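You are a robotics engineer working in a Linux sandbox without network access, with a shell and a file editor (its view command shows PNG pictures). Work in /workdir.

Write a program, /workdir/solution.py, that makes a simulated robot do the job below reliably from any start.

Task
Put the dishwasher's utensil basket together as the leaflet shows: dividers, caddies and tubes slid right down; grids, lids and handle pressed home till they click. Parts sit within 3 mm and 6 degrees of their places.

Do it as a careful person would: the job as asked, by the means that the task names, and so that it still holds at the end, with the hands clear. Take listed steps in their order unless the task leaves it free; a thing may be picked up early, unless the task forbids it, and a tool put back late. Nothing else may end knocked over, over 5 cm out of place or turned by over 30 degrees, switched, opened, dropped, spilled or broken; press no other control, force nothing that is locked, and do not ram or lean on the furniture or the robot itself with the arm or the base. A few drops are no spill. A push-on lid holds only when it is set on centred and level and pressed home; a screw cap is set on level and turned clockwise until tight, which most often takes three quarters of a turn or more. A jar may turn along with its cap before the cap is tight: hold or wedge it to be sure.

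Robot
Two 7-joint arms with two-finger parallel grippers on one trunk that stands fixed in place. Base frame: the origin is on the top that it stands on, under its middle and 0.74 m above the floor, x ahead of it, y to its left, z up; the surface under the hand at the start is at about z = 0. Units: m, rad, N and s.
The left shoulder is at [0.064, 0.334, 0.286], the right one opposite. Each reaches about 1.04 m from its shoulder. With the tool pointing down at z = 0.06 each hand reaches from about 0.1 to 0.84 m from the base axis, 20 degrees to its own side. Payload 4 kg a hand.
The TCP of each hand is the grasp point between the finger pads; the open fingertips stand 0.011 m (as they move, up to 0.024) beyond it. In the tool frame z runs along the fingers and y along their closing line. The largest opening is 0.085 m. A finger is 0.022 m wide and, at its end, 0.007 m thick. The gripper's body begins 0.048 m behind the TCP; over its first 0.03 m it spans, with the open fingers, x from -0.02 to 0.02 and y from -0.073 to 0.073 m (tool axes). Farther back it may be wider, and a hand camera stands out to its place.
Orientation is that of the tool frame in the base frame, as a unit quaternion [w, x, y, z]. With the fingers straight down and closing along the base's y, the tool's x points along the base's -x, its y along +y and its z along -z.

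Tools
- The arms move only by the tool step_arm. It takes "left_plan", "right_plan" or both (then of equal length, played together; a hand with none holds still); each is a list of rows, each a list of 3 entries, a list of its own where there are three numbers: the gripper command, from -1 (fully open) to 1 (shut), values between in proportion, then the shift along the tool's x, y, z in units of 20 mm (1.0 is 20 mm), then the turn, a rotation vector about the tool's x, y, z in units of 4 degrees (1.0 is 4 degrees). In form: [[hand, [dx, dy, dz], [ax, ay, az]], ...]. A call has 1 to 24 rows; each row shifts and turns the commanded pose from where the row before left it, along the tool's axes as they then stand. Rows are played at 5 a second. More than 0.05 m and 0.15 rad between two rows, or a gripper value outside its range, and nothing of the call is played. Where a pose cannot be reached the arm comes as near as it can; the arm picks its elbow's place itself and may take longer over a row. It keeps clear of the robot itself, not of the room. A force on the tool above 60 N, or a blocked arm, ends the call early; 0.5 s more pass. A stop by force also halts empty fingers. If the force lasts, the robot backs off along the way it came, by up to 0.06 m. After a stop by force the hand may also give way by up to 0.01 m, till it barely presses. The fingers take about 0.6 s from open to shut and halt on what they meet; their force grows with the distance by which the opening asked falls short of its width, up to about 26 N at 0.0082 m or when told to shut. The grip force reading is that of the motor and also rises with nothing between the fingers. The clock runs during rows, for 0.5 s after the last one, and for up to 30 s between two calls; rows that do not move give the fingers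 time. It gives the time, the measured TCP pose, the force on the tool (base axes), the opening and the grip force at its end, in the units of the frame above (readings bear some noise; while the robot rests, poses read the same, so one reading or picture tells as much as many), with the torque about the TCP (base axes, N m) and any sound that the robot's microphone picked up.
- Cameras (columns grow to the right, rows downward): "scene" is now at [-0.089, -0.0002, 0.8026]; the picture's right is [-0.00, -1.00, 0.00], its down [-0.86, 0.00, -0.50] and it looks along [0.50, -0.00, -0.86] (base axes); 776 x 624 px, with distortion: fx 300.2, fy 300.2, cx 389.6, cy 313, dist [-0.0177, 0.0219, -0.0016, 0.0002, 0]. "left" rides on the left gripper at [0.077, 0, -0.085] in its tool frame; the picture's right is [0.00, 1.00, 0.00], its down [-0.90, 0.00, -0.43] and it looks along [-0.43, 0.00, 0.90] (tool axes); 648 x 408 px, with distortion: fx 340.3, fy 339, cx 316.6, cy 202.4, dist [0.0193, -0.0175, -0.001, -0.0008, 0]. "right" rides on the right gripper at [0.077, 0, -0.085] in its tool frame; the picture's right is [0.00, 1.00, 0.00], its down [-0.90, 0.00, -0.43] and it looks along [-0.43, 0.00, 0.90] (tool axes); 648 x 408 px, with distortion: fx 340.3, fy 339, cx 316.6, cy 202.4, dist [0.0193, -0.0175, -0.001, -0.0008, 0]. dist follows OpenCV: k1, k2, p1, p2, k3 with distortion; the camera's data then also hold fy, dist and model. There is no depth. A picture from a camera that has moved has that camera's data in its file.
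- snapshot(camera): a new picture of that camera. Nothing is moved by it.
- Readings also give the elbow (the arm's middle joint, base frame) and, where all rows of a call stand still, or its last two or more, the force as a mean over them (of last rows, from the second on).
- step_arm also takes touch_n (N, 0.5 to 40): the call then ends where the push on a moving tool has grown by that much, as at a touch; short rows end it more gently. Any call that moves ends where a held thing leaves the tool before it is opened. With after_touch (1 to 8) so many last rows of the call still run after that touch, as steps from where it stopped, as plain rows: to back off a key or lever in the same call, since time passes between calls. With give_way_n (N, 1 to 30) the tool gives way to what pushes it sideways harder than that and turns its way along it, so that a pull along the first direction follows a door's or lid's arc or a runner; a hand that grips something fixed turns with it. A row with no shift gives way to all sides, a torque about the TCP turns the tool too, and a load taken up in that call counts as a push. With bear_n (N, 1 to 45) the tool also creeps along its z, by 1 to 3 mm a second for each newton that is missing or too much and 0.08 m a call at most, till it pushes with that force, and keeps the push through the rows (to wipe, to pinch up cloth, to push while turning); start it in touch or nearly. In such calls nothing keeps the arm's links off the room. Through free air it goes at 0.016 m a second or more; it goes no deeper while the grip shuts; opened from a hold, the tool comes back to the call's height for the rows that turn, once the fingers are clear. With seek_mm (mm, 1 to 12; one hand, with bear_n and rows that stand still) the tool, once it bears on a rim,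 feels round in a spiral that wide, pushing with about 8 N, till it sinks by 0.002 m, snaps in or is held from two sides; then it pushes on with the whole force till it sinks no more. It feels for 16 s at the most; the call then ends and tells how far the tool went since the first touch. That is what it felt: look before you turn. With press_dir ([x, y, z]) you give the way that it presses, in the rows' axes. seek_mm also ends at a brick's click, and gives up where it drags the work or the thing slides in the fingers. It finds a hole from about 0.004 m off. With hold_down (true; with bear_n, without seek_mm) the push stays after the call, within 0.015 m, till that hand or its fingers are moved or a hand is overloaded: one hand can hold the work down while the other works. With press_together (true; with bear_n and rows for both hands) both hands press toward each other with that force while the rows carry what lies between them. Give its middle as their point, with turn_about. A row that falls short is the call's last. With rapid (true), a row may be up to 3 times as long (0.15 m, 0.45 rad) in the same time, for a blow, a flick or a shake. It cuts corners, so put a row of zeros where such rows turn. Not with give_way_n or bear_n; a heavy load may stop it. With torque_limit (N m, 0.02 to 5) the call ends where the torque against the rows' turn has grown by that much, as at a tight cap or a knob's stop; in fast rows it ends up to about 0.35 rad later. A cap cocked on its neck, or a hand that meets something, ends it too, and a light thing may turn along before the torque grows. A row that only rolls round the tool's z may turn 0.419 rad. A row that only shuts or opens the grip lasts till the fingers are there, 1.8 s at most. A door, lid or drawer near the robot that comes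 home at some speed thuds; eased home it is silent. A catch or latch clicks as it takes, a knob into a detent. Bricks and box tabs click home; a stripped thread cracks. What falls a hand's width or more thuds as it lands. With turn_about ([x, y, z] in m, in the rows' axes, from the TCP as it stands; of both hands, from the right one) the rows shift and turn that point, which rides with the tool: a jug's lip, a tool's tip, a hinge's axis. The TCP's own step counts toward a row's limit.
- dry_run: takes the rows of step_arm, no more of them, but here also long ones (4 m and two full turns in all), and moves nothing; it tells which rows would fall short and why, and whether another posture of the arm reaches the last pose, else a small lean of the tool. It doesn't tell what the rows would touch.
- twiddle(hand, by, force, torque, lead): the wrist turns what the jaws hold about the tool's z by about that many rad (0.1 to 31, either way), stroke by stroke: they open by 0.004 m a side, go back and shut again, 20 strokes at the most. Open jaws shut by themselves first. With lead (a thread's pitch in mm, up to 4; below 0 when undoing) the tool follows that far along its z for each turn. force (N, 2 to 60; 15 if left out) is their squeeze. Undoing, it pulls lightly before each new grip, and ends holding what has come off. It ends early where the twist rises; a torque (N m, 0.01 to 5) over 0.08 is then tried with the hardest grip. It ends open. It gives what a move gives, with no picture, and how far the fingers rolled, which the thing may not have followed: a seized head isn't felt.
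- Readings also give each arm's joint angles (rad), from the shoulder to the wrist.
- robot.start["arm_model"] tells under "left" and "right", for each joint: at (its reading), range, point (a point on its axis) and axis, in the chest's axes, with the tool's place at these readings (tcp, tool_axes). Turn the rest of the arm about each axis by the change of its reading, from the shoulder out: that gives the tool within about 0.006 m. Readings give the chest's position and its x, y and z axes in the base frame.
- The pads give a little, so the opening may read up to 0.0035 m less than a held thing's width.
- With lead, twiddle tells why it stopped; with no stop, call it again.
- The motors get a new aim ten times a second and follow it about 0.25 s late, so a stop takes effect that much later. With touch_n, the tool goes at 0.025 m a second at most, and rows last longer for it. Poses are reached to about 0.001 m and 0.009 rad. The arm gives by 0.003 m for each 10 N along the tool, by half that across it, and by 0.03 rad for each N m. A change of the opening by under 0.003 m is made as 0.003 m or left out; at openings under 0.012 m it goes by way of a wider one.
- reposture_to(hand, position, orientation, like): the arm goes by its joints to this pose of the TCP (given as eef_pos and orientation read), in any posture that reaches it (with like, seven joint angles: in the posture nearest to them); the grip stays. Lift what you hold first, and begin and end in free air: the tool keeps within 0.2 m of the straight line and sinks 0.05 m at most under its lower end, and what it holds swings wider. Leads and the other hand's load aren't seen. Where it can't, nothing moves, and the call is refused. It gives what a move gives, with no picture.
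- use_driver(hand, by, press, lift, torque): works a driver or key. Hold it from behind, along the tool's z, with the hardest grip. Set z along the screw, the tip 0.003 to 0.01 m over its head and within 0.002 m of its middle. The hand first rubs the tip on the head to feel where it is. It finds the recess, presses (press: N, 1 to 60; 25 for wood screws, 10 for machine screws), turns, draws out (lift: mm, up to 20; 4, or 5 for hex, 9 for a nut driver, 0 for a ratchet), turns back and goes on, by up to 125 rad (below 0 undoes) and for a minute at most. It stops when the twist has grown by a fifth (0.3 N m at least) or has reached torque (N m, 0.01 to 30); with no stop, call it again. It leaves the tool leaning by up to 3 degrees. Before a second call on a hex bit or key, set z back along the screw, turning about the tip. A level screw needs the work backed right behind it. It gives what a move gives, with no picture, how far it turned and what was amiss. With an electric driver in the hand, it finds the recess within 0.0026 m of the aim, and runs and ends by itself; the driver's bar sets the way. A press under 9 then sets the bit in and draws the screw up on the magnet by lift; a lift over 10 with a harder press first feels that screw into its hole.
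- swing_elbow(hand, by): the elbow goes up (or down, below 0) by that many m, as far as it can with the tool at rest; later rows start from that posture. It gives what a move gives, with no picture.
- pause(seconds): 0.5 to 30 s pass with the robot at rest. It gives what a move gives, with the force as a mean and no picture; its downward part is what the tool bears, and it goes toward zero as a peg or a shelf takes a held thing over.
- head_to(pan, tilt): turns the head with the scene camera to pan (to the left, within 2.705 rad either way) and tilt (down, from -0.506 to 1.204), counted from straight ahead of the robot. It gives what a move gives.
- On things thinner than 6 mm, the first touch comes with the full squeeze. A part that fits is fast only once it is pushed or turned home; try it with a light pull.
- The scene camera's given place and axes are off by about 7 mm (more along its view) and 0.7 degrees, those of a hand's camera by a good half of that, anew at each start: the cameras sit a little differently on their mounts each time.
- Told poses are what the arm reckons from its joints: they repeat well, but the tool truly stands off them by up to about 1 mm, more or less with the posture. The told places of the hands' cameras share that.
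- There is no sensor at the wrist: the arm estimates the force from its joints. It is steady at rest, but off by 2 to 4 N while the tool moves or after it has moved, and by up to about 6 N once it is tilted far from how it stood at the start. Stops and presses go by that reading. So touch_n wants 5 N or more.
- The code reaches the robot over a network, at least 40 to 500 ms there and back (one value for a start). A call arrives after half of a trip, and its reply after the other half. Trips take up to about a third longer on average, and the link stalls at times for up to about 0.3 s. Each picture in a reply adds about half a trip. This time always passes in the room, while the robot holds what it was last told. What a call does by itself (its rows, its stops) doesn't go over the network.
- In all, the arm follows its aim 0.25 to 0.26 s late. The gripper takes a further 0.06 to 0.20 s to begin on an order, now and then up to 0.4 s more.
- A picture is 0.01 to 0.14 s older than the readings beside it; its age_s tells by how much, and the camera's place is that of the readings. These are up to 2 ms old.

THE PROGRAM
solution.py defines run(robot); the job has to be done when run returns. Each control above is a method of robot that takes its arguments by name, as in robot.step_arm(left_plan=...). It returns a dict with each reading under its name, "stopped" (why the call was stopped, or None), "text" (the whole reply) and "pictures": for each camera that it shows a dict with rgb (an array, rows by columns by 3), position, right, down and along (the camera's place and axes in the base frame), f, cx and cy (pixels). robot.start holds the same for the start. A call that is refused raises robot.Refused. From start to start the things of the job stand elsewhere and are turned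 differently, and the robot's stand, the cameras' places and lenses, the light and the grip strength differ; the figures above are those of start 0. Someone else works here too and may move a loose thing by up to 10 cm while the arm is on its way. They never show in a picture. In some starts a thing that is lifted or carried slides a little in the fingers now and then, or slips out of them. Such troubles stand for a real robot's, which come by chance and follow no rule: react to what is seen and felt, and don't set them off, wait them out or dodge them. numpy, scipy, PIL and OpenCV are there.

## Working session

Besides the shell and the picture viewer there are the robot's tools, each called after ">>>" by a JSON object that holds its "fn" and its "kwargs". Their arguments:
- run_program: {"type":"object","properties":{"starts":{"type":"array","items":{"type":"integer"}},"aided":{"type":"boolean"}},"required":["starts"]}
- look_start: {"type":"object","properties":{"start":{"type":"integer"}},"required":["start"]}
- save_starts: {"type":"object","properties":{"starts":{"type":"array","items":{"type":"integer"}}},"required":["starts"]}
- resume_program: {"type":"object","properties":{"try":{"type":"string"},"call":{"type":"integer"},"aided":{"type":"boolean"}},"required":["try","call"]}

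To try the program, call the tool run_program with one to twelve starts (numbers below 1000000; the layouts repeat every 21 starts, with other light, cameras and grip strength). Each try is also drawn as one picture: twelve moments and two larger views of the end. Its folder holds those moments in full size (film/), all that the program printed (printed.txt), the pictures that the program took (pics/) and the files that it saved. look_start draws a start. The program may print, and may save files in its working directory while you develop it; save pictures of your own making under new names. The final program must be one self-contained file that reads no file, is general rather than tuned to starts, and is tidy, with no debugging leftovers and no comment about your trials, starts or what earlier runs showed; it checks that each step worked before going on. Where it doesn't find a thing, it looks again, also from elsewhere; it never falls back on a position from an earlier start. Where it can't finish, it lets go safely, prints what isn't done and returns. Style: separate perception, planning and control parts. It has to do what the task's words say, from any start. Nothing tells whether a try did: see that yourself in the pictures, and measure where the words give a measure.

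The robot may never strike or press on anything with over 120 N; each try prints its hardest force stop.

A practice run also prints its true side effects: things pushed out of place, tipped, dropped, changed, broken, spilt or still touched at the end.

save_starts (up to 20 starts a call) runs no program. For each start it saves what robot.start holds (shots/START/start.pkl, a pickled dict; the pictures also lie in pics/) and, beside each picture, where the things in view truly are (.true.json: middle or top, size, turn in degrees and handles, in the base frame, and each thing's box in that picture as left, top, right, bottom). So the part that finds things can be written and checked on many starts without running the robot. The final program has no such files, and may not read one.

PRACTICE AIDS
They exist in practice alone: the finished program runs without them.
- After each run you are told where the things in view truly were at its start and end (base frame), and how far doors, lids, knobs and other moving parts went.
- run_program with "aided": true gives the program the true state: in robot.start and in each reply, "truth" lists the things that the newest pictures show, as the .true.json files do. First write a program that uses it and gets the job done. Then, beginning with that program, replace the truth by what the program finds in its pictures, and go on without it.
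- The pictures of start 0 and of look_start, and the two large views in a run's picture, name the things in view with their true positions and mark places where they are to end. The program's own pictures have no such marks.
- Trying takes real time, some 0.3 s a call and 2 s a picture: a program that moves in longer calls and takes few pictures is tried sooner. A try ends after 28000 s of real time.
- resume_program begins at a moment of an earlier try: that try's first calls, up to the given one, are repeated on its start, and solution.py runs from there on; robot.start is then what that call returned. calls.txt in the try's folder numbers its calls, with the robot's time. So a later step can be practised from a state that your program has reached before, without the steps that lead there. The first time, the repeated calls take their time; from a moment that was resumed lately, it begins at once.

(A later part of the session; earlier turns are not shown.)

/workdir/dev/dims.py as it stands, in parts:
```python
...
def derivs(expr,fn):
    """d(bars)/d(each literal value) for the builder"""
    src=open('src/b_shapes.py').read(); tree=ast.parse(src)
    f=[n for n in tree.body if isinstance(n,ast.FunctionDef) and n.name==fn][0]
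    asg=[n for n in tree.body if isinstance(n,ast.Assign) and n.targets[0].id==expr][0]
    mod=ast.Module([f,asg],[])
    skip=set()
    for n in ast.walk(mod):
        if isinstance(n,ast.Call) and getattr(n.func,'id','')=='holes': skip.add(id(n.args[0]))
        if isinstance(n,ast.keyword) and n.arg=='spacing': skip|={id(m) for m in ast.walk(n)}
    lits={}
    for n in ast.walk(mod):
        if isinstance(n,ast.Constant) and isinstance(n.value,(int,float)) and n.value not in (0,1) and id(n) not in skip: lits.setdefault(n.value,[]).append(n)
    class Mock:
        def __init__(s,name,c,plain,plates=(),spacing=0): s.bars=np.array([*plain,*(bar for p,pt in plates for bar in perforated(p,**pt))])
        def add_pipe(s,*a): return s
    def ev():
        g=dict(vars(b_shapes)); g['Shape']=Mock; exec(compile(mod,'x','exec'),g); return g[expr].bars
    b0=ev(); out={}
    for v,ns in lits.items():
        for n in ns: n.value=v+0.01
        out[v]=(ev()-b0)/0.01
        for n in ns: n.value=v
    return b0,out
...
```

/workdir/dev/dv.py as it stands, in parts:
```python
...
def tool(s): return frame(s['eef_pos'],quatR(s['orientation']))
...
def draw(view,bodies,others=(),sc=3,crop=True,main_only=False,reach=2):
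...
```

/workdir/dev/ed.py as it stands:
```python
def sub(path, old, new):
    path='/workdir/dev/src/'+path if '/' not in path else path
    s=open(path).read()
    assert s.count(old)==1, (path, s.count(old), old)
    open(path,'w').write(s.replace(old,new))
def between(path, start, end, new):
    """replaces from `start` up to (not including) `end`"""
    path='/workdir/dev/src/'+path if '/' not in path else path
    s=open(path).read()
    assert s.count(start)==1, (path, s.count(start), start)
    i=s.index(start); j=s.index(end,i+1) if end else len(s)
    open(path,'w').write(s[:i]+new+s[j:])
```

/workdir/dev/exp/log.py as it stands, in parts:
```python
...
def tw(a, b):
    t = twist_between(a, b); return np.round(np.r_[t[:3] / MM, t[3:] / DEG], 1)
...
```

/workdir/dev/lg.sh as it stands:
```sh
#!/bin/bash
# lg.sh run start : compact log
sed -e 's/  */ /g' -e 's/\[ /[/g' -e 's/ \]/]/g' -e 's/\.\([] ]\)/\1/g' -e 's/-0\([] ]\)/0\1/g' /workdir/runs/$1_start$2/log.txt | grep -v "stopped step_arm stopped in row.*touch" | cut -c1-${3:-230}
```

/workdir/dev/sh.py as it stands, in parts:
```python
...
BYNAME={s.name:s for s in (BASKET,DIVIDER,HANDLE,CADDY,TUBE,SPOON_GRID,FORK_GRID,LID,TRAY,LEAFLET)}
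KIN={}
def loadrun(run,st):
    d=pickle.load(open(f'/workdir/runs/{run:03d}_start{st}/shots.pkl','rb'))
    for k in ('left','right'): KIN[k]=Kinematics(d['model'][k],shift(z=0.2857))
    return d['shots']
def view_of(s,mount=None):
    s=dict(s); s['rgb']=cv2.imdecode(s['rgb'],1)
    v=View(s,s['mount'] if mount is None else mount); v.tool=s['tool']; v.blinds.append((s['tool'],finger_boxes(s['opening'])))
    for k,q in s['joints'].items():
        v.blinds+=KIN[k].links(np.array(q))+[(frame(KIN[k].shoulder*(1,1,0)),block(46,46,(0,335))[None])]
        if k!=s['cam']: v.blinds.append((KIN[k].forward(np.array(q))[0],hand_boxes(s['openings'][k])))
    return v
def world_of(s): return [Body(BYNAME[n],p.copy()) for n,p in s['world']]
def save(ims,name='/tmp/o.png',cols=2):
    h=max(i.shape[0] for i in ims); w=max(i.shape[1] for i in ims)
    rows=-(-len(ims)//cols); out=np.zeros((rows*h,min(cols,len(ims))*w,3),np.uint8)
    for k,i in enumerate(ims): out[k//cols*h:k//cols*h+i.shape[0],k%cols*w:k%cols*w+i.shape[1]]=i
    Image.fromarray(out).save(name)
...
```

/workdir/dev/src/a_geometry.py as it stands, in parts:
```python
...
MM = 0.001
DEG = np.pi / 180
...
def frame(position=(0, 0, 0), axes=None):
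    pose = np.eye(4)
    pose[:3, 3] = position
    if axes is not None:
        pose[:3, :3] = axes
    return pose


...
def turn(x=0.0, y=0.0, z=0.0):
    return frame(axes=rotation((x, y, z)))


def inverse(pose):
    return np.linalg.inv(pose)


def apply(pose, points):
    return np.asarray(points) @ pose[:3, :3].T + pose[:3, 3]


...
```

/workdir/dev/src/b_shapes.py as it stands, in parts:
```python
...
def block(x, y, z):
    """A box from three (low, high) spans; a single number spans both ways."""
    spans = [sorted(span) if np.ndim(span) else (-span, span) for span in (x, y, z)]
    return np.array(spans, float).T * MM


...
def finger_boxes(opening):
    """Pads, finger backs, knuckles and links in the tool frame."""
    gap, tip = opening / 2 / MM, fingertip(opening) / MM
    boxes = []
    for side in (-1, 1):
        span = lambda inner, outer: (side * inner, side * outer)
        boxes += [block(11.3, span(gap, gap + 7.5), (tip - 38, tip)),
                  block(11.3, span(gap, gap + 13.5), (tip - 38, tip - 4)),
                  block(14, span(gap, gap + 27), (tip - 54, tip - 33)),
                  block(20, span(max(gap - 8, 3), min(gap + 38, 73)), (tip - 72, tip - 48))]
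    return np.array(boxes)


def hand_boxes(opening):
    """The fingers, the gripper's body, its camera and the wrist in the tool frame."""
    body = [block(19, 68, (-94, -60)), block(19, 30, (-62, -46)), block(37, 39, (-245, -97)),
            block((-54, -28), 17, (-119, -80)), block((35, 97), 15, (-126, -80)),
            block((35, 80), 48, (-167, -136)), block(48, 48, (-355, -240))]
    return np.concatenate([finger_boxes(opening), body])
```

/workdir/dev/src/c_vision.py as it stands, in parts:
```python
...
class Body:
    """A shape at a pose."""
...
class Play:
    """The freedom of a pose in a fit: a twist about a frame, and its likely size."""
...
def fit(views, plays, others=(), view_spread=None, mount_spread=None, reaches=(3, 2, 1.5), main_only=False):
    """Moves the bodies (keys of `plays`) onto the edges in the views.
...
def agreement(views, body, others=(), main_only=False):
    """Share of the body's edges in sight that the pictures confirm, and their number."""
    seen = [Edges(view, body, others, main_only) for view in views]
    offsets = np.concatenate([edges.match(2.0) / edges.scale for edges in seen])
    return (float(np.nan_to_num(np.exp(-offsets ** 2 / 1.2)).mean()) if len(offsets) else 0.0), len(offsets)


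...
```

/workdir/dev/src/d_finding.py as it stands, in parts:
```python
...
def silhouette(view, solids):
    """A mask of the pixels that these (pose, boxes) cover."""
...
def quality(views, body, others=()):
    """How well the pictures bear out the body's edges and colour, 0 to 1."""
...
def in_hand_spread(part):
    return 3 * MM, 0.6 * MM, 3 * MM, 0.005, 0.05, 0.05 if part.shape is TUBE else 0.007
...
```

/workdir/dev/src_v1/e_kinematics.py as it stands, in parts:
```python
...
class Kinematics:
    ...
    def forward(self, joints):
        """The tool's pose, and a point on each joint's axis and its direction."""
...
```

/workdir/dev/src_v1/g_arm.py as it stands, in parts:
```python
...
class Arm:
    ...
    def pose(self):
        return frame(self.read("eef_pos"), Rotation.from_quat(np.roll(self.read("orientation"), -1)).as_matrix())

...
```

```bash
cd /workdir; for s in 1 2; do dev/lg.sh 013 $s 140 | grep -A22 "== caddy lid" | grep "work\|host\|TROU\|miss\|==" | head -24; done
```

```text
 732.8 c358 p75 == caddy lid right from [0.359 -0.229 0.017] to [0 0 0.062] 180 seat lean 0 cost 0.0
 763.4 c372 p77 work [0.71 0.68] held [0 0.9 -0.4 -0.4 -1 -0.2] host [-0.7 0.1 0.6 -0.1 -0.1 0.1]
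 768.6 c375 p78 work [0.73 0.74] held [-0.4 0 -0.6 0.2 -1.2 0.1] host [0 0.2 0.2 0 0 0]
 768.6 c375 p78 miss [-1.2 0.7 -0.3 0 1.5 0.1]
 771.4 c378 p79 work [0.75 0.72] held [0 0 0 -0.1 -0.2 0] host [0 -0.1 -0.1 0 0 -0.1]
 771.4 c378 p79 miss [-0.4 0.8 -0.1 0 0.3 0.2]
 774.1 c381 p80 work [0.73 0.74] held [-0.1 0 0.1 0.1 -0.2 0.1] host [0 0 0.1 0 0 0]
 774.1 c381 p80 miss [-0.2 -0.2 -0.6 0.1 0.5 0.1]
 790.2 c393 p81 == caddy lid right from [0.359 -0.307 0.016] to [0 0 0.062] 180 seat lean 12 cost 1.0
 818.0 c406 p83 work [0.7 0.65] held [0 0.8 -1.3 -0.2 -7.1 0.1] host [-0.2 -1.2 0.6 0.1 -0.2 -0.2]
 824.2 c409 p84 host 0.0 [11.9 -1.1 0 0 0 -4.3]
 824.2 c409 p84 TROUBLE the basket isn't where it was
 879.2 c430 p88 == caddy lid left from [0.3 0.029 0.016] to [0 0 0.062] 180 seat lean 0 cost 0.0
 912.6 c445 p91 work [0.67 0.72] held [-0.4 1 0.5 0.2 1.9 -0.2] host [0.3 1.7 -0.1 0 0 0.4]
 917.8 c448 p92 work [0.78 0.77] held [-0.4 0 -0.3 0 -1.7 0] host [0.3 -0.1 0.2 0 0 0]
 917.8 c448 p92 miss [0.8 1 0.2 0.1 1.9 0.1]
 920.5 c451 p93 work [0.79 0.74] held [-0.1 0 0.3 -0.1 0.2 0] host [-0.1 0 -0.1 0 0 0]
 920.5 c451 p93 miss [-0.1 0.5 -0.1 -0.2 -0.3 0]
 936.4 c463 p94 == tube right from [0.456 -0.19 0.044] to [0.052 -0.065 0] -90 seat lean 0 cost 0.0
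 963.9 c477 p96 work [0.7 0.74] held [0.5 1.3 -0.9 -0.5 0.1 0.3] host [-0.4 0.3 -0.1 0 0 0.1]
 976.8 c484 p98 work [0.68 0.74] held [0.4 -0.3 -1.1 0.3 -0.1 -0.1] host [-0.1 0 0.2 0 0 0]
 976.8 c484 p98 miss [-2.2 -3.8 1.2 -0.5 0.2 0.2]
 981.1 c489 p100 work [0.63 0.73] held [0.8 -0.1 -0.1 0.1 0.6 -0.2] host [0 0.1 -0.2 0 0 0.1]
 981.1 c489 p100 miss [-0.6 1 0.3 0.2 0.3 0.3]
 705.9 c312 p64 == caddy lid right from [0.36 -0.309 0.016] to [0 0 0.062] 180 seat lean 0 cost 0.0
 735.6 c325 p66 work [0.59 0.71] held [-1.9 -1 -0.3 1 -0.9 0] host [0.2 0.4 0.6 0 0 0]
 741.2 c328 p67 work [0.59 0.75] held [0.2 0 -0.3 0.4 -0.2 -0.3] host [0.2 0 0.1 0 0 0.1]
 741.2 c328 p67 miss [0.4 -0.5 0.7 0.5 0.2 0.3]
 744.2 c331 p68 work [0.6 0.75] held [-0.2 0 -0.2 0.4 -0.8 0.4] host [-0.1 0 0 0 0 -0.1]
 744.2 c331 p68 miss [-0.5 0.3 -0.2 0.9 1 0]
 747.2 c334 p69 work [0.61 0.75] held [-0.1 -0.2 -0.4 0.3 -1.4 -0.2] host [0.1 -0.1 0 0 0 0]
 747.2 c334 p69 miss [-0.5 0 0.3 0.3 1.6 0.1]
 750.4 c337 p70 work [0.61 0.75] held [0 0 0.3 0 0.9 0.2] host [0.1 0.1 -0.1 0 0 0.1]
 750.4 c337 p70 miss [0.3 0 0.2 -0.1 -0.8 0]
 771.6 c352 p71 == caddy lid right from [0.36 -0.23 0.017] to [0 0 0.062] 180 seat lean 12 cost 1.0
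 807.8 c365 p73 work [0.62 0.73] held [0 -1 -2.8 0.1 -5.8 0.6] host [0.1 0 0 0.1 -0.2 -0.1]
 814.0 c368 p74 work [0.66 0.57] held [-0.1 0.2 -0.5 0.4 -1.1 -1] host [0.2 -0.4 0 0 0 0.2]
 814.0 c368 p74 miss [-0.3 -1.1 -0.2 0.2 1.3 1.2]
 817.0 c371 p75 host 0.26 [6.2 -1.8 -0.1 0 0 -3.3]
 817.0 c371 p75 TROUBLE the basket isn't where it was
 874.0 c392 p79 == caddy lid left from [0.27 0.03 0.018] to [0 0 0.062] 180 seat lean 0 cost 0.0
 908.3 c407 p82 work [0.68 0.72] held [0.3 -0.9 -0.2 0.1 0.3 0.3] host [0.5 0.2 0.2 0 0 -0.2]
 913.8 c410 p83 work [0.68 0.68] held [0.5 0 0.6 -0.2 1.7 -0.2] host [-0.1 0.1 0.1 0 0 0]
 913.8 c410 p83 miss [-0.1 -1.6 -0.5 0.1 -1.7 0.4]
 916.9 c413 p84 work [0.69 0.77] held [-0.1 0.1 -0.3 -0.1 -0.5 -0.1] host [-0.1 -0.1 -0.1 0 0 0.2]
 916.9 c413 p84 miss [-0.3 -0.2 0.9 -0.3 0.5 -0.2]
 934.5 c425 p85 == tube right from [0.456 -0.19 0.044] to [0.052 -0.065 0] -90 seat lean 0 cost 0.0
 969.0 c440 p87 work [0.74 0.76] held [0.6 -1.4 -1 0.3 -0.4 -0.3] host [-0.2 0.7 0 0 0 0.1]
```

```bash
cd /workdir/dev; python3 sh.py 13 1 "[78,82,83,84,98,97]"
```

```text
(no output)
```

View /tmp/o.png

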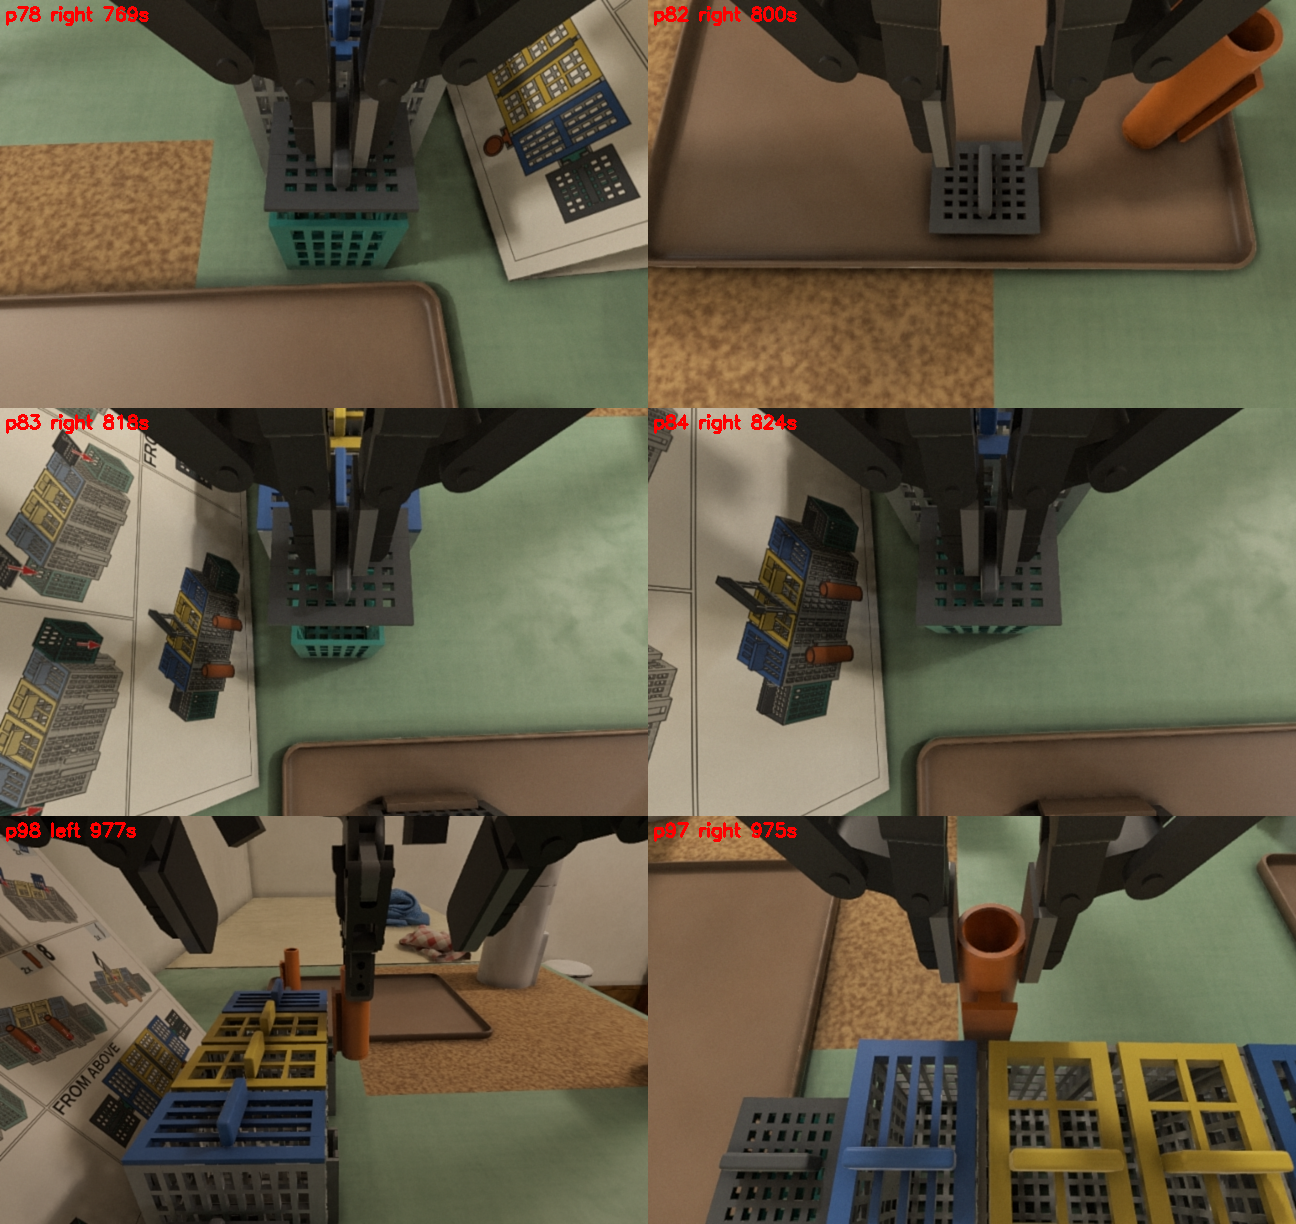

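```bash
cd /workdir/dev; cat > t8.py <<'EOF'
from sh import *
ims=[]
for st,k in ((1,83),(2,73),(1,77),(2,68)):
    sh=loadrun(13,st); s=sh[k]; v=view_of(s); W=world_of(s)
    shape=BYNAME[s['load']]
    tr=[t for t in s['truth'] if 'lid' in t['name'] and t['centre'][2]>0.07]
    print(st,k,[(np.round(t['centre'],4),t['tilt']) for t in tr], 'prior', apply(v.tool@s['held'],shape.middle)*1e3)
    for a in (-8,-4,0,4):
        b=Body(shape,v.tool@s['held']@frame(shape.middle)@turn(y=a*DEG)@frame(-shape.middle))
        fit([v],{b:Play(v.tool,in_hand_spread(b))},[],reaches=(3,3,2))
        print('  ',a,round(quality([v],b),2),round(agreement([v],b,[],True)[0],2),tw(s['held'],inverse(v.tool)@b.pose), b.middle*1e3, round(np.degrees(np.arccos(b.pose[2,2])),1))
        if a==0: ims.append(draw(v,[b],sc=4))
save(ims)
EOF
python3 t8.py
```

```text
1 83 [(array([ 0.45, -0.08,  0.07]), 0), (array([0.46, 0.2 , 0.15]), 0)] prior [457.27 196.42 147.62]
   -8 0.69 0.78 [ 0.15  0.78 -1.55 -0.17 -7.28  0.11] [458.08 197.86 149.05] 7.6
   -4 0.69 0.79 [ 0.72  0.81  0.   -0.28 -1.69  0.09] [458.07 197.48 147.75] 2.0
   0 0.69 0.79 [ 0.79  0.81  0.08 -0.29 -1.25  0.1 ] [458.06 197.46 147.69] 1.6
   4 0.69 0.79 [ 0.88  0.82  0.12 -0.3  -0.82  0.11] [458.06 197.45 147.67] 1.2
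2 73 [(array([0.47, 0.18, 0.15]), 1), (array([ 0.36, -0.07,  0.07]), 0)] prior [471.11 176.32 147.86]
   -8 0.63 0.72 [ 0.04 -1.05 -2.53  0.16 -5.69  0.52] [470.56 177.45 150.28] 5.9
   -4 0.61 0.7 [ 0.09 -1.02 -2.24  0.15 -4.61  0.48] [470.53 177.31 150.03] 4.8
   0 0.62 0.71 [ 0.33 -0.99 -1.84  0.13 -2.92  0.46] [470.51 177.24 149.72] 3.1
   4 0.64 0.73 [ 0.79 -0.91 -1.2   0.05 -0.03  0.24] [470.53 177.17 149.2 ] 0.5
1 77 [(array([ 0.45, -0.07,  0.15]), 0)] prior [447.29 -73.71 147.9 ]
   -8 0.6 0.66 [-1.52  0.72 -2.12 -0.13 -8.86 -0.01] [446.59 -74.16 149.87] 9.3
   -4 0.7 0.81 [-0.57  0.8  -0.88 -0.14 -3.   -0.23] [446.52 -73.79 148.77] 3.5
   0 0.69 0.82 [-0.48  0.81 -0.8  -0.08 -2.63 -0.17] [446.5  -73.79 148.69] 3.1
   4 0.72 0.84 [-0.39  0.81 -0.71 -0.12 -2.11 -0.09] [446.51 -73.77 148.6 ] 2.6
2 68 [(array([ 0.36, -0.07,  0.09]), 1)] prior [360.02 -67.71  87.6 ]
   -8 0.59 0.68 [ -1.83   0.13  -2.27   0.3  -10.31   0.12] [359.68 -68.05  89.62] 10.5
   -4 0.59 0.66 [-0.47  0.04 -0.88 -0.08 -2.96  0.04] [359.93 -67.88  88.45] 3.2
   0 0.6 0.67 [-0.24  0.02 -0.66  0.21 -1.82  0.22] [359.9  -67.84  88.25] 2.1
   4 0.62 0.69 [ 0.01 -0.   -0.17  0.17 -0.34  0.32] [359.95 -67.77  87.77] 0.9
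```

View /tmp/o.png

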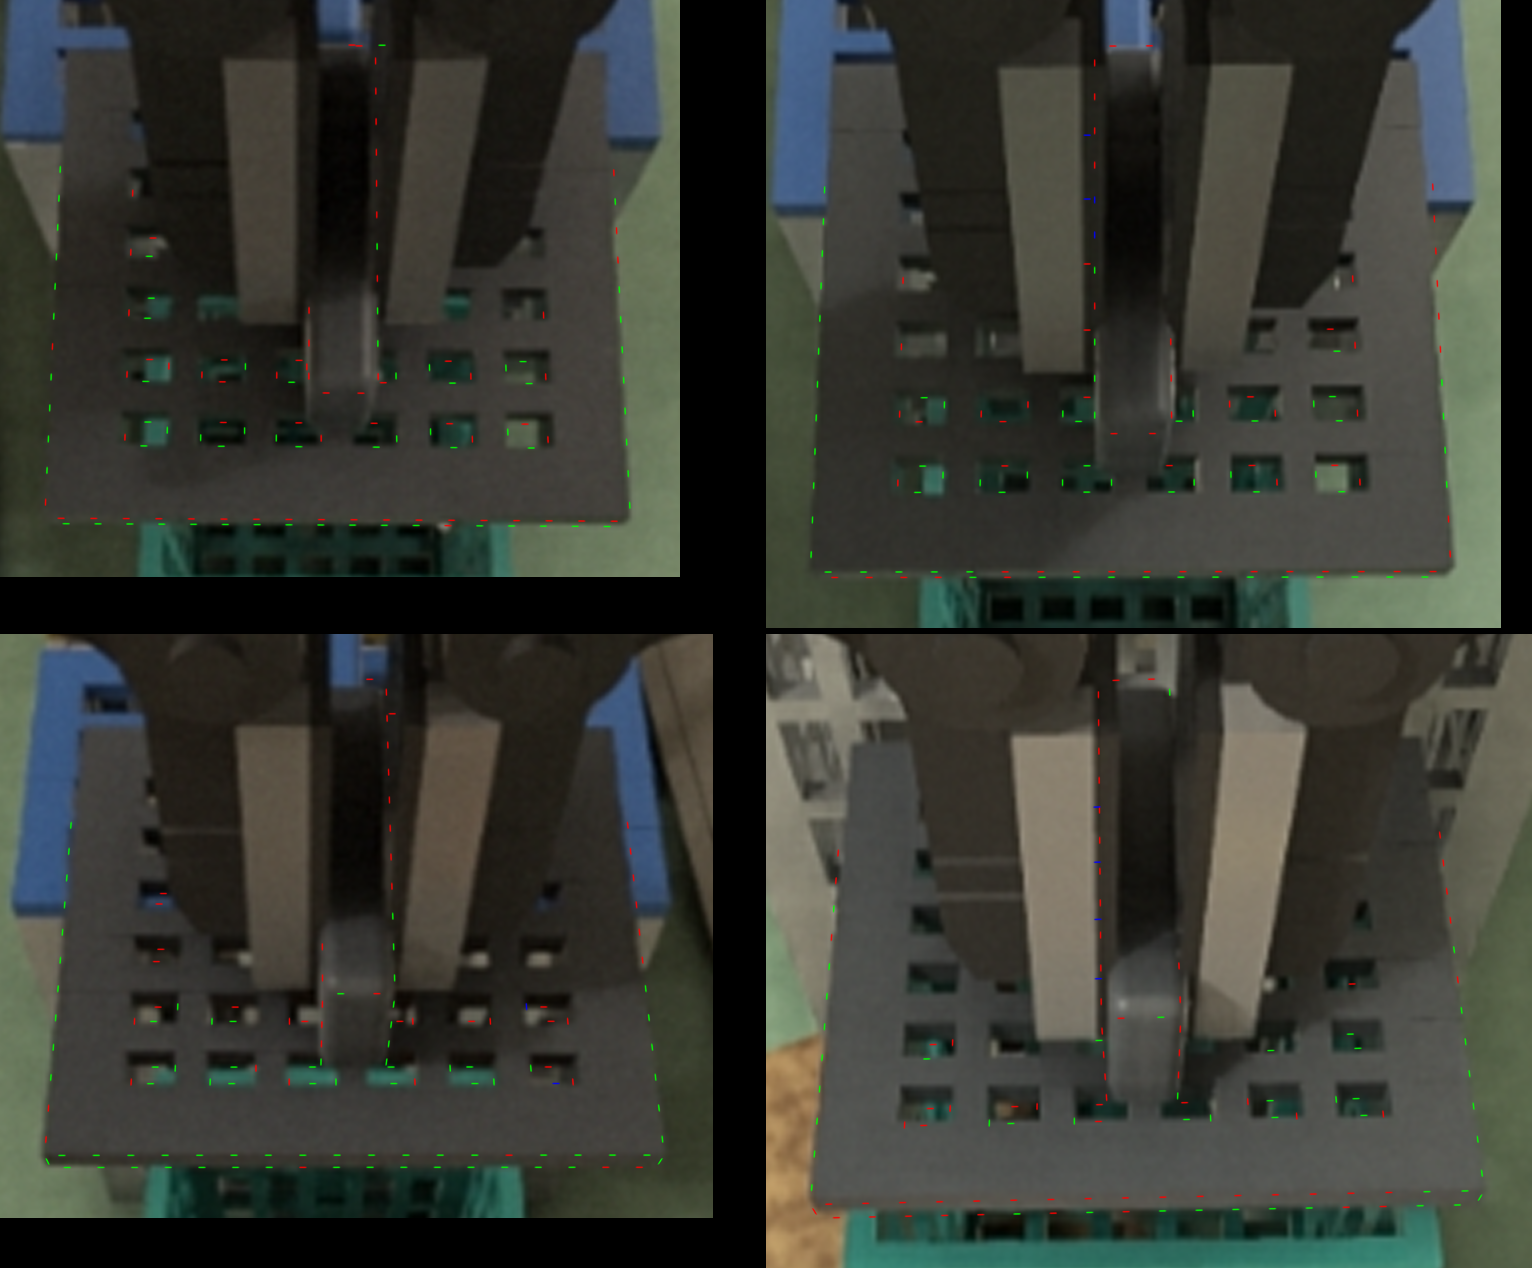

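```bash
cd /workdir/dev; python3 - <<'EOF'
from ed import *
between('b_shapes.py','        boxes += [block(11.3, span(gap, gap + 7.5)','''    return np.array(boxes)''','''        boxes += [block(11.3, span(gap, gap + 7.5), (tip - 38, tip)),
                  block(8, span(gap, gap + 13.5), (tip - 44, tip - 4)),
                  block(14, span(gap + 3, gap + 19), (tip - 54, tip - 39)),
                  block(14, span(gap + 3, gap + 27), (tip - 56, tip - 46)),
                  block(20, span(max(gap - 8, 3), min(gap + 38, 73)), (tip - 72, tip - 52))]
''')
between('b_shapes.py','    body = [block(19, 68','''block(37, 39''','''    gap = opening / 2 / MM
    body = [block(19, 62 + 0.2 * gap, (-94, -66)), block(19, 54 + 0.45 * gap, (-66, -46)), ''')
EOF
cat > t9.py <<'EOF'
from sh import *
ims=[]
for st,k in ((1,83),(1,82),(1,98),(1,30),(1,21),(1,23)):
    sh=loadrun(13,st); s=sh[k]; v=view_of(s)
    im=cv2.resize(v.rgb,None,fx=2,fy=2,interpolation=cv2.INTER_CUBIC); im=np.clip(im*1.6,0,255).astype(np.uint8)
    o=[n for n in ('left','right') if n!=s['cam']][0]
    for sol in ([(v.tool,finger_boxes(s['opening']))],[(KIN[o].forward(np.array(s['joints'][o]))[0],hand_boxes(s['openings'][o]))]):
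        m=cv2.resize(silhouette(v,sol),None,fx=2,fy=2,interpolation=cv2.INTER_NEAREST).astype(np.uint8)
        cv2.drawContours(im,cv2.findContours(m,cv2.RETR_LIST,cv2.CHAIN_APPROX_NONE)[0],-1,(255,0,0),1)
    ims.append(im[::-1,::-1][:520,300:1000])
save(ims)
EOF
python3 t9.py
```

```text
(no output)
```

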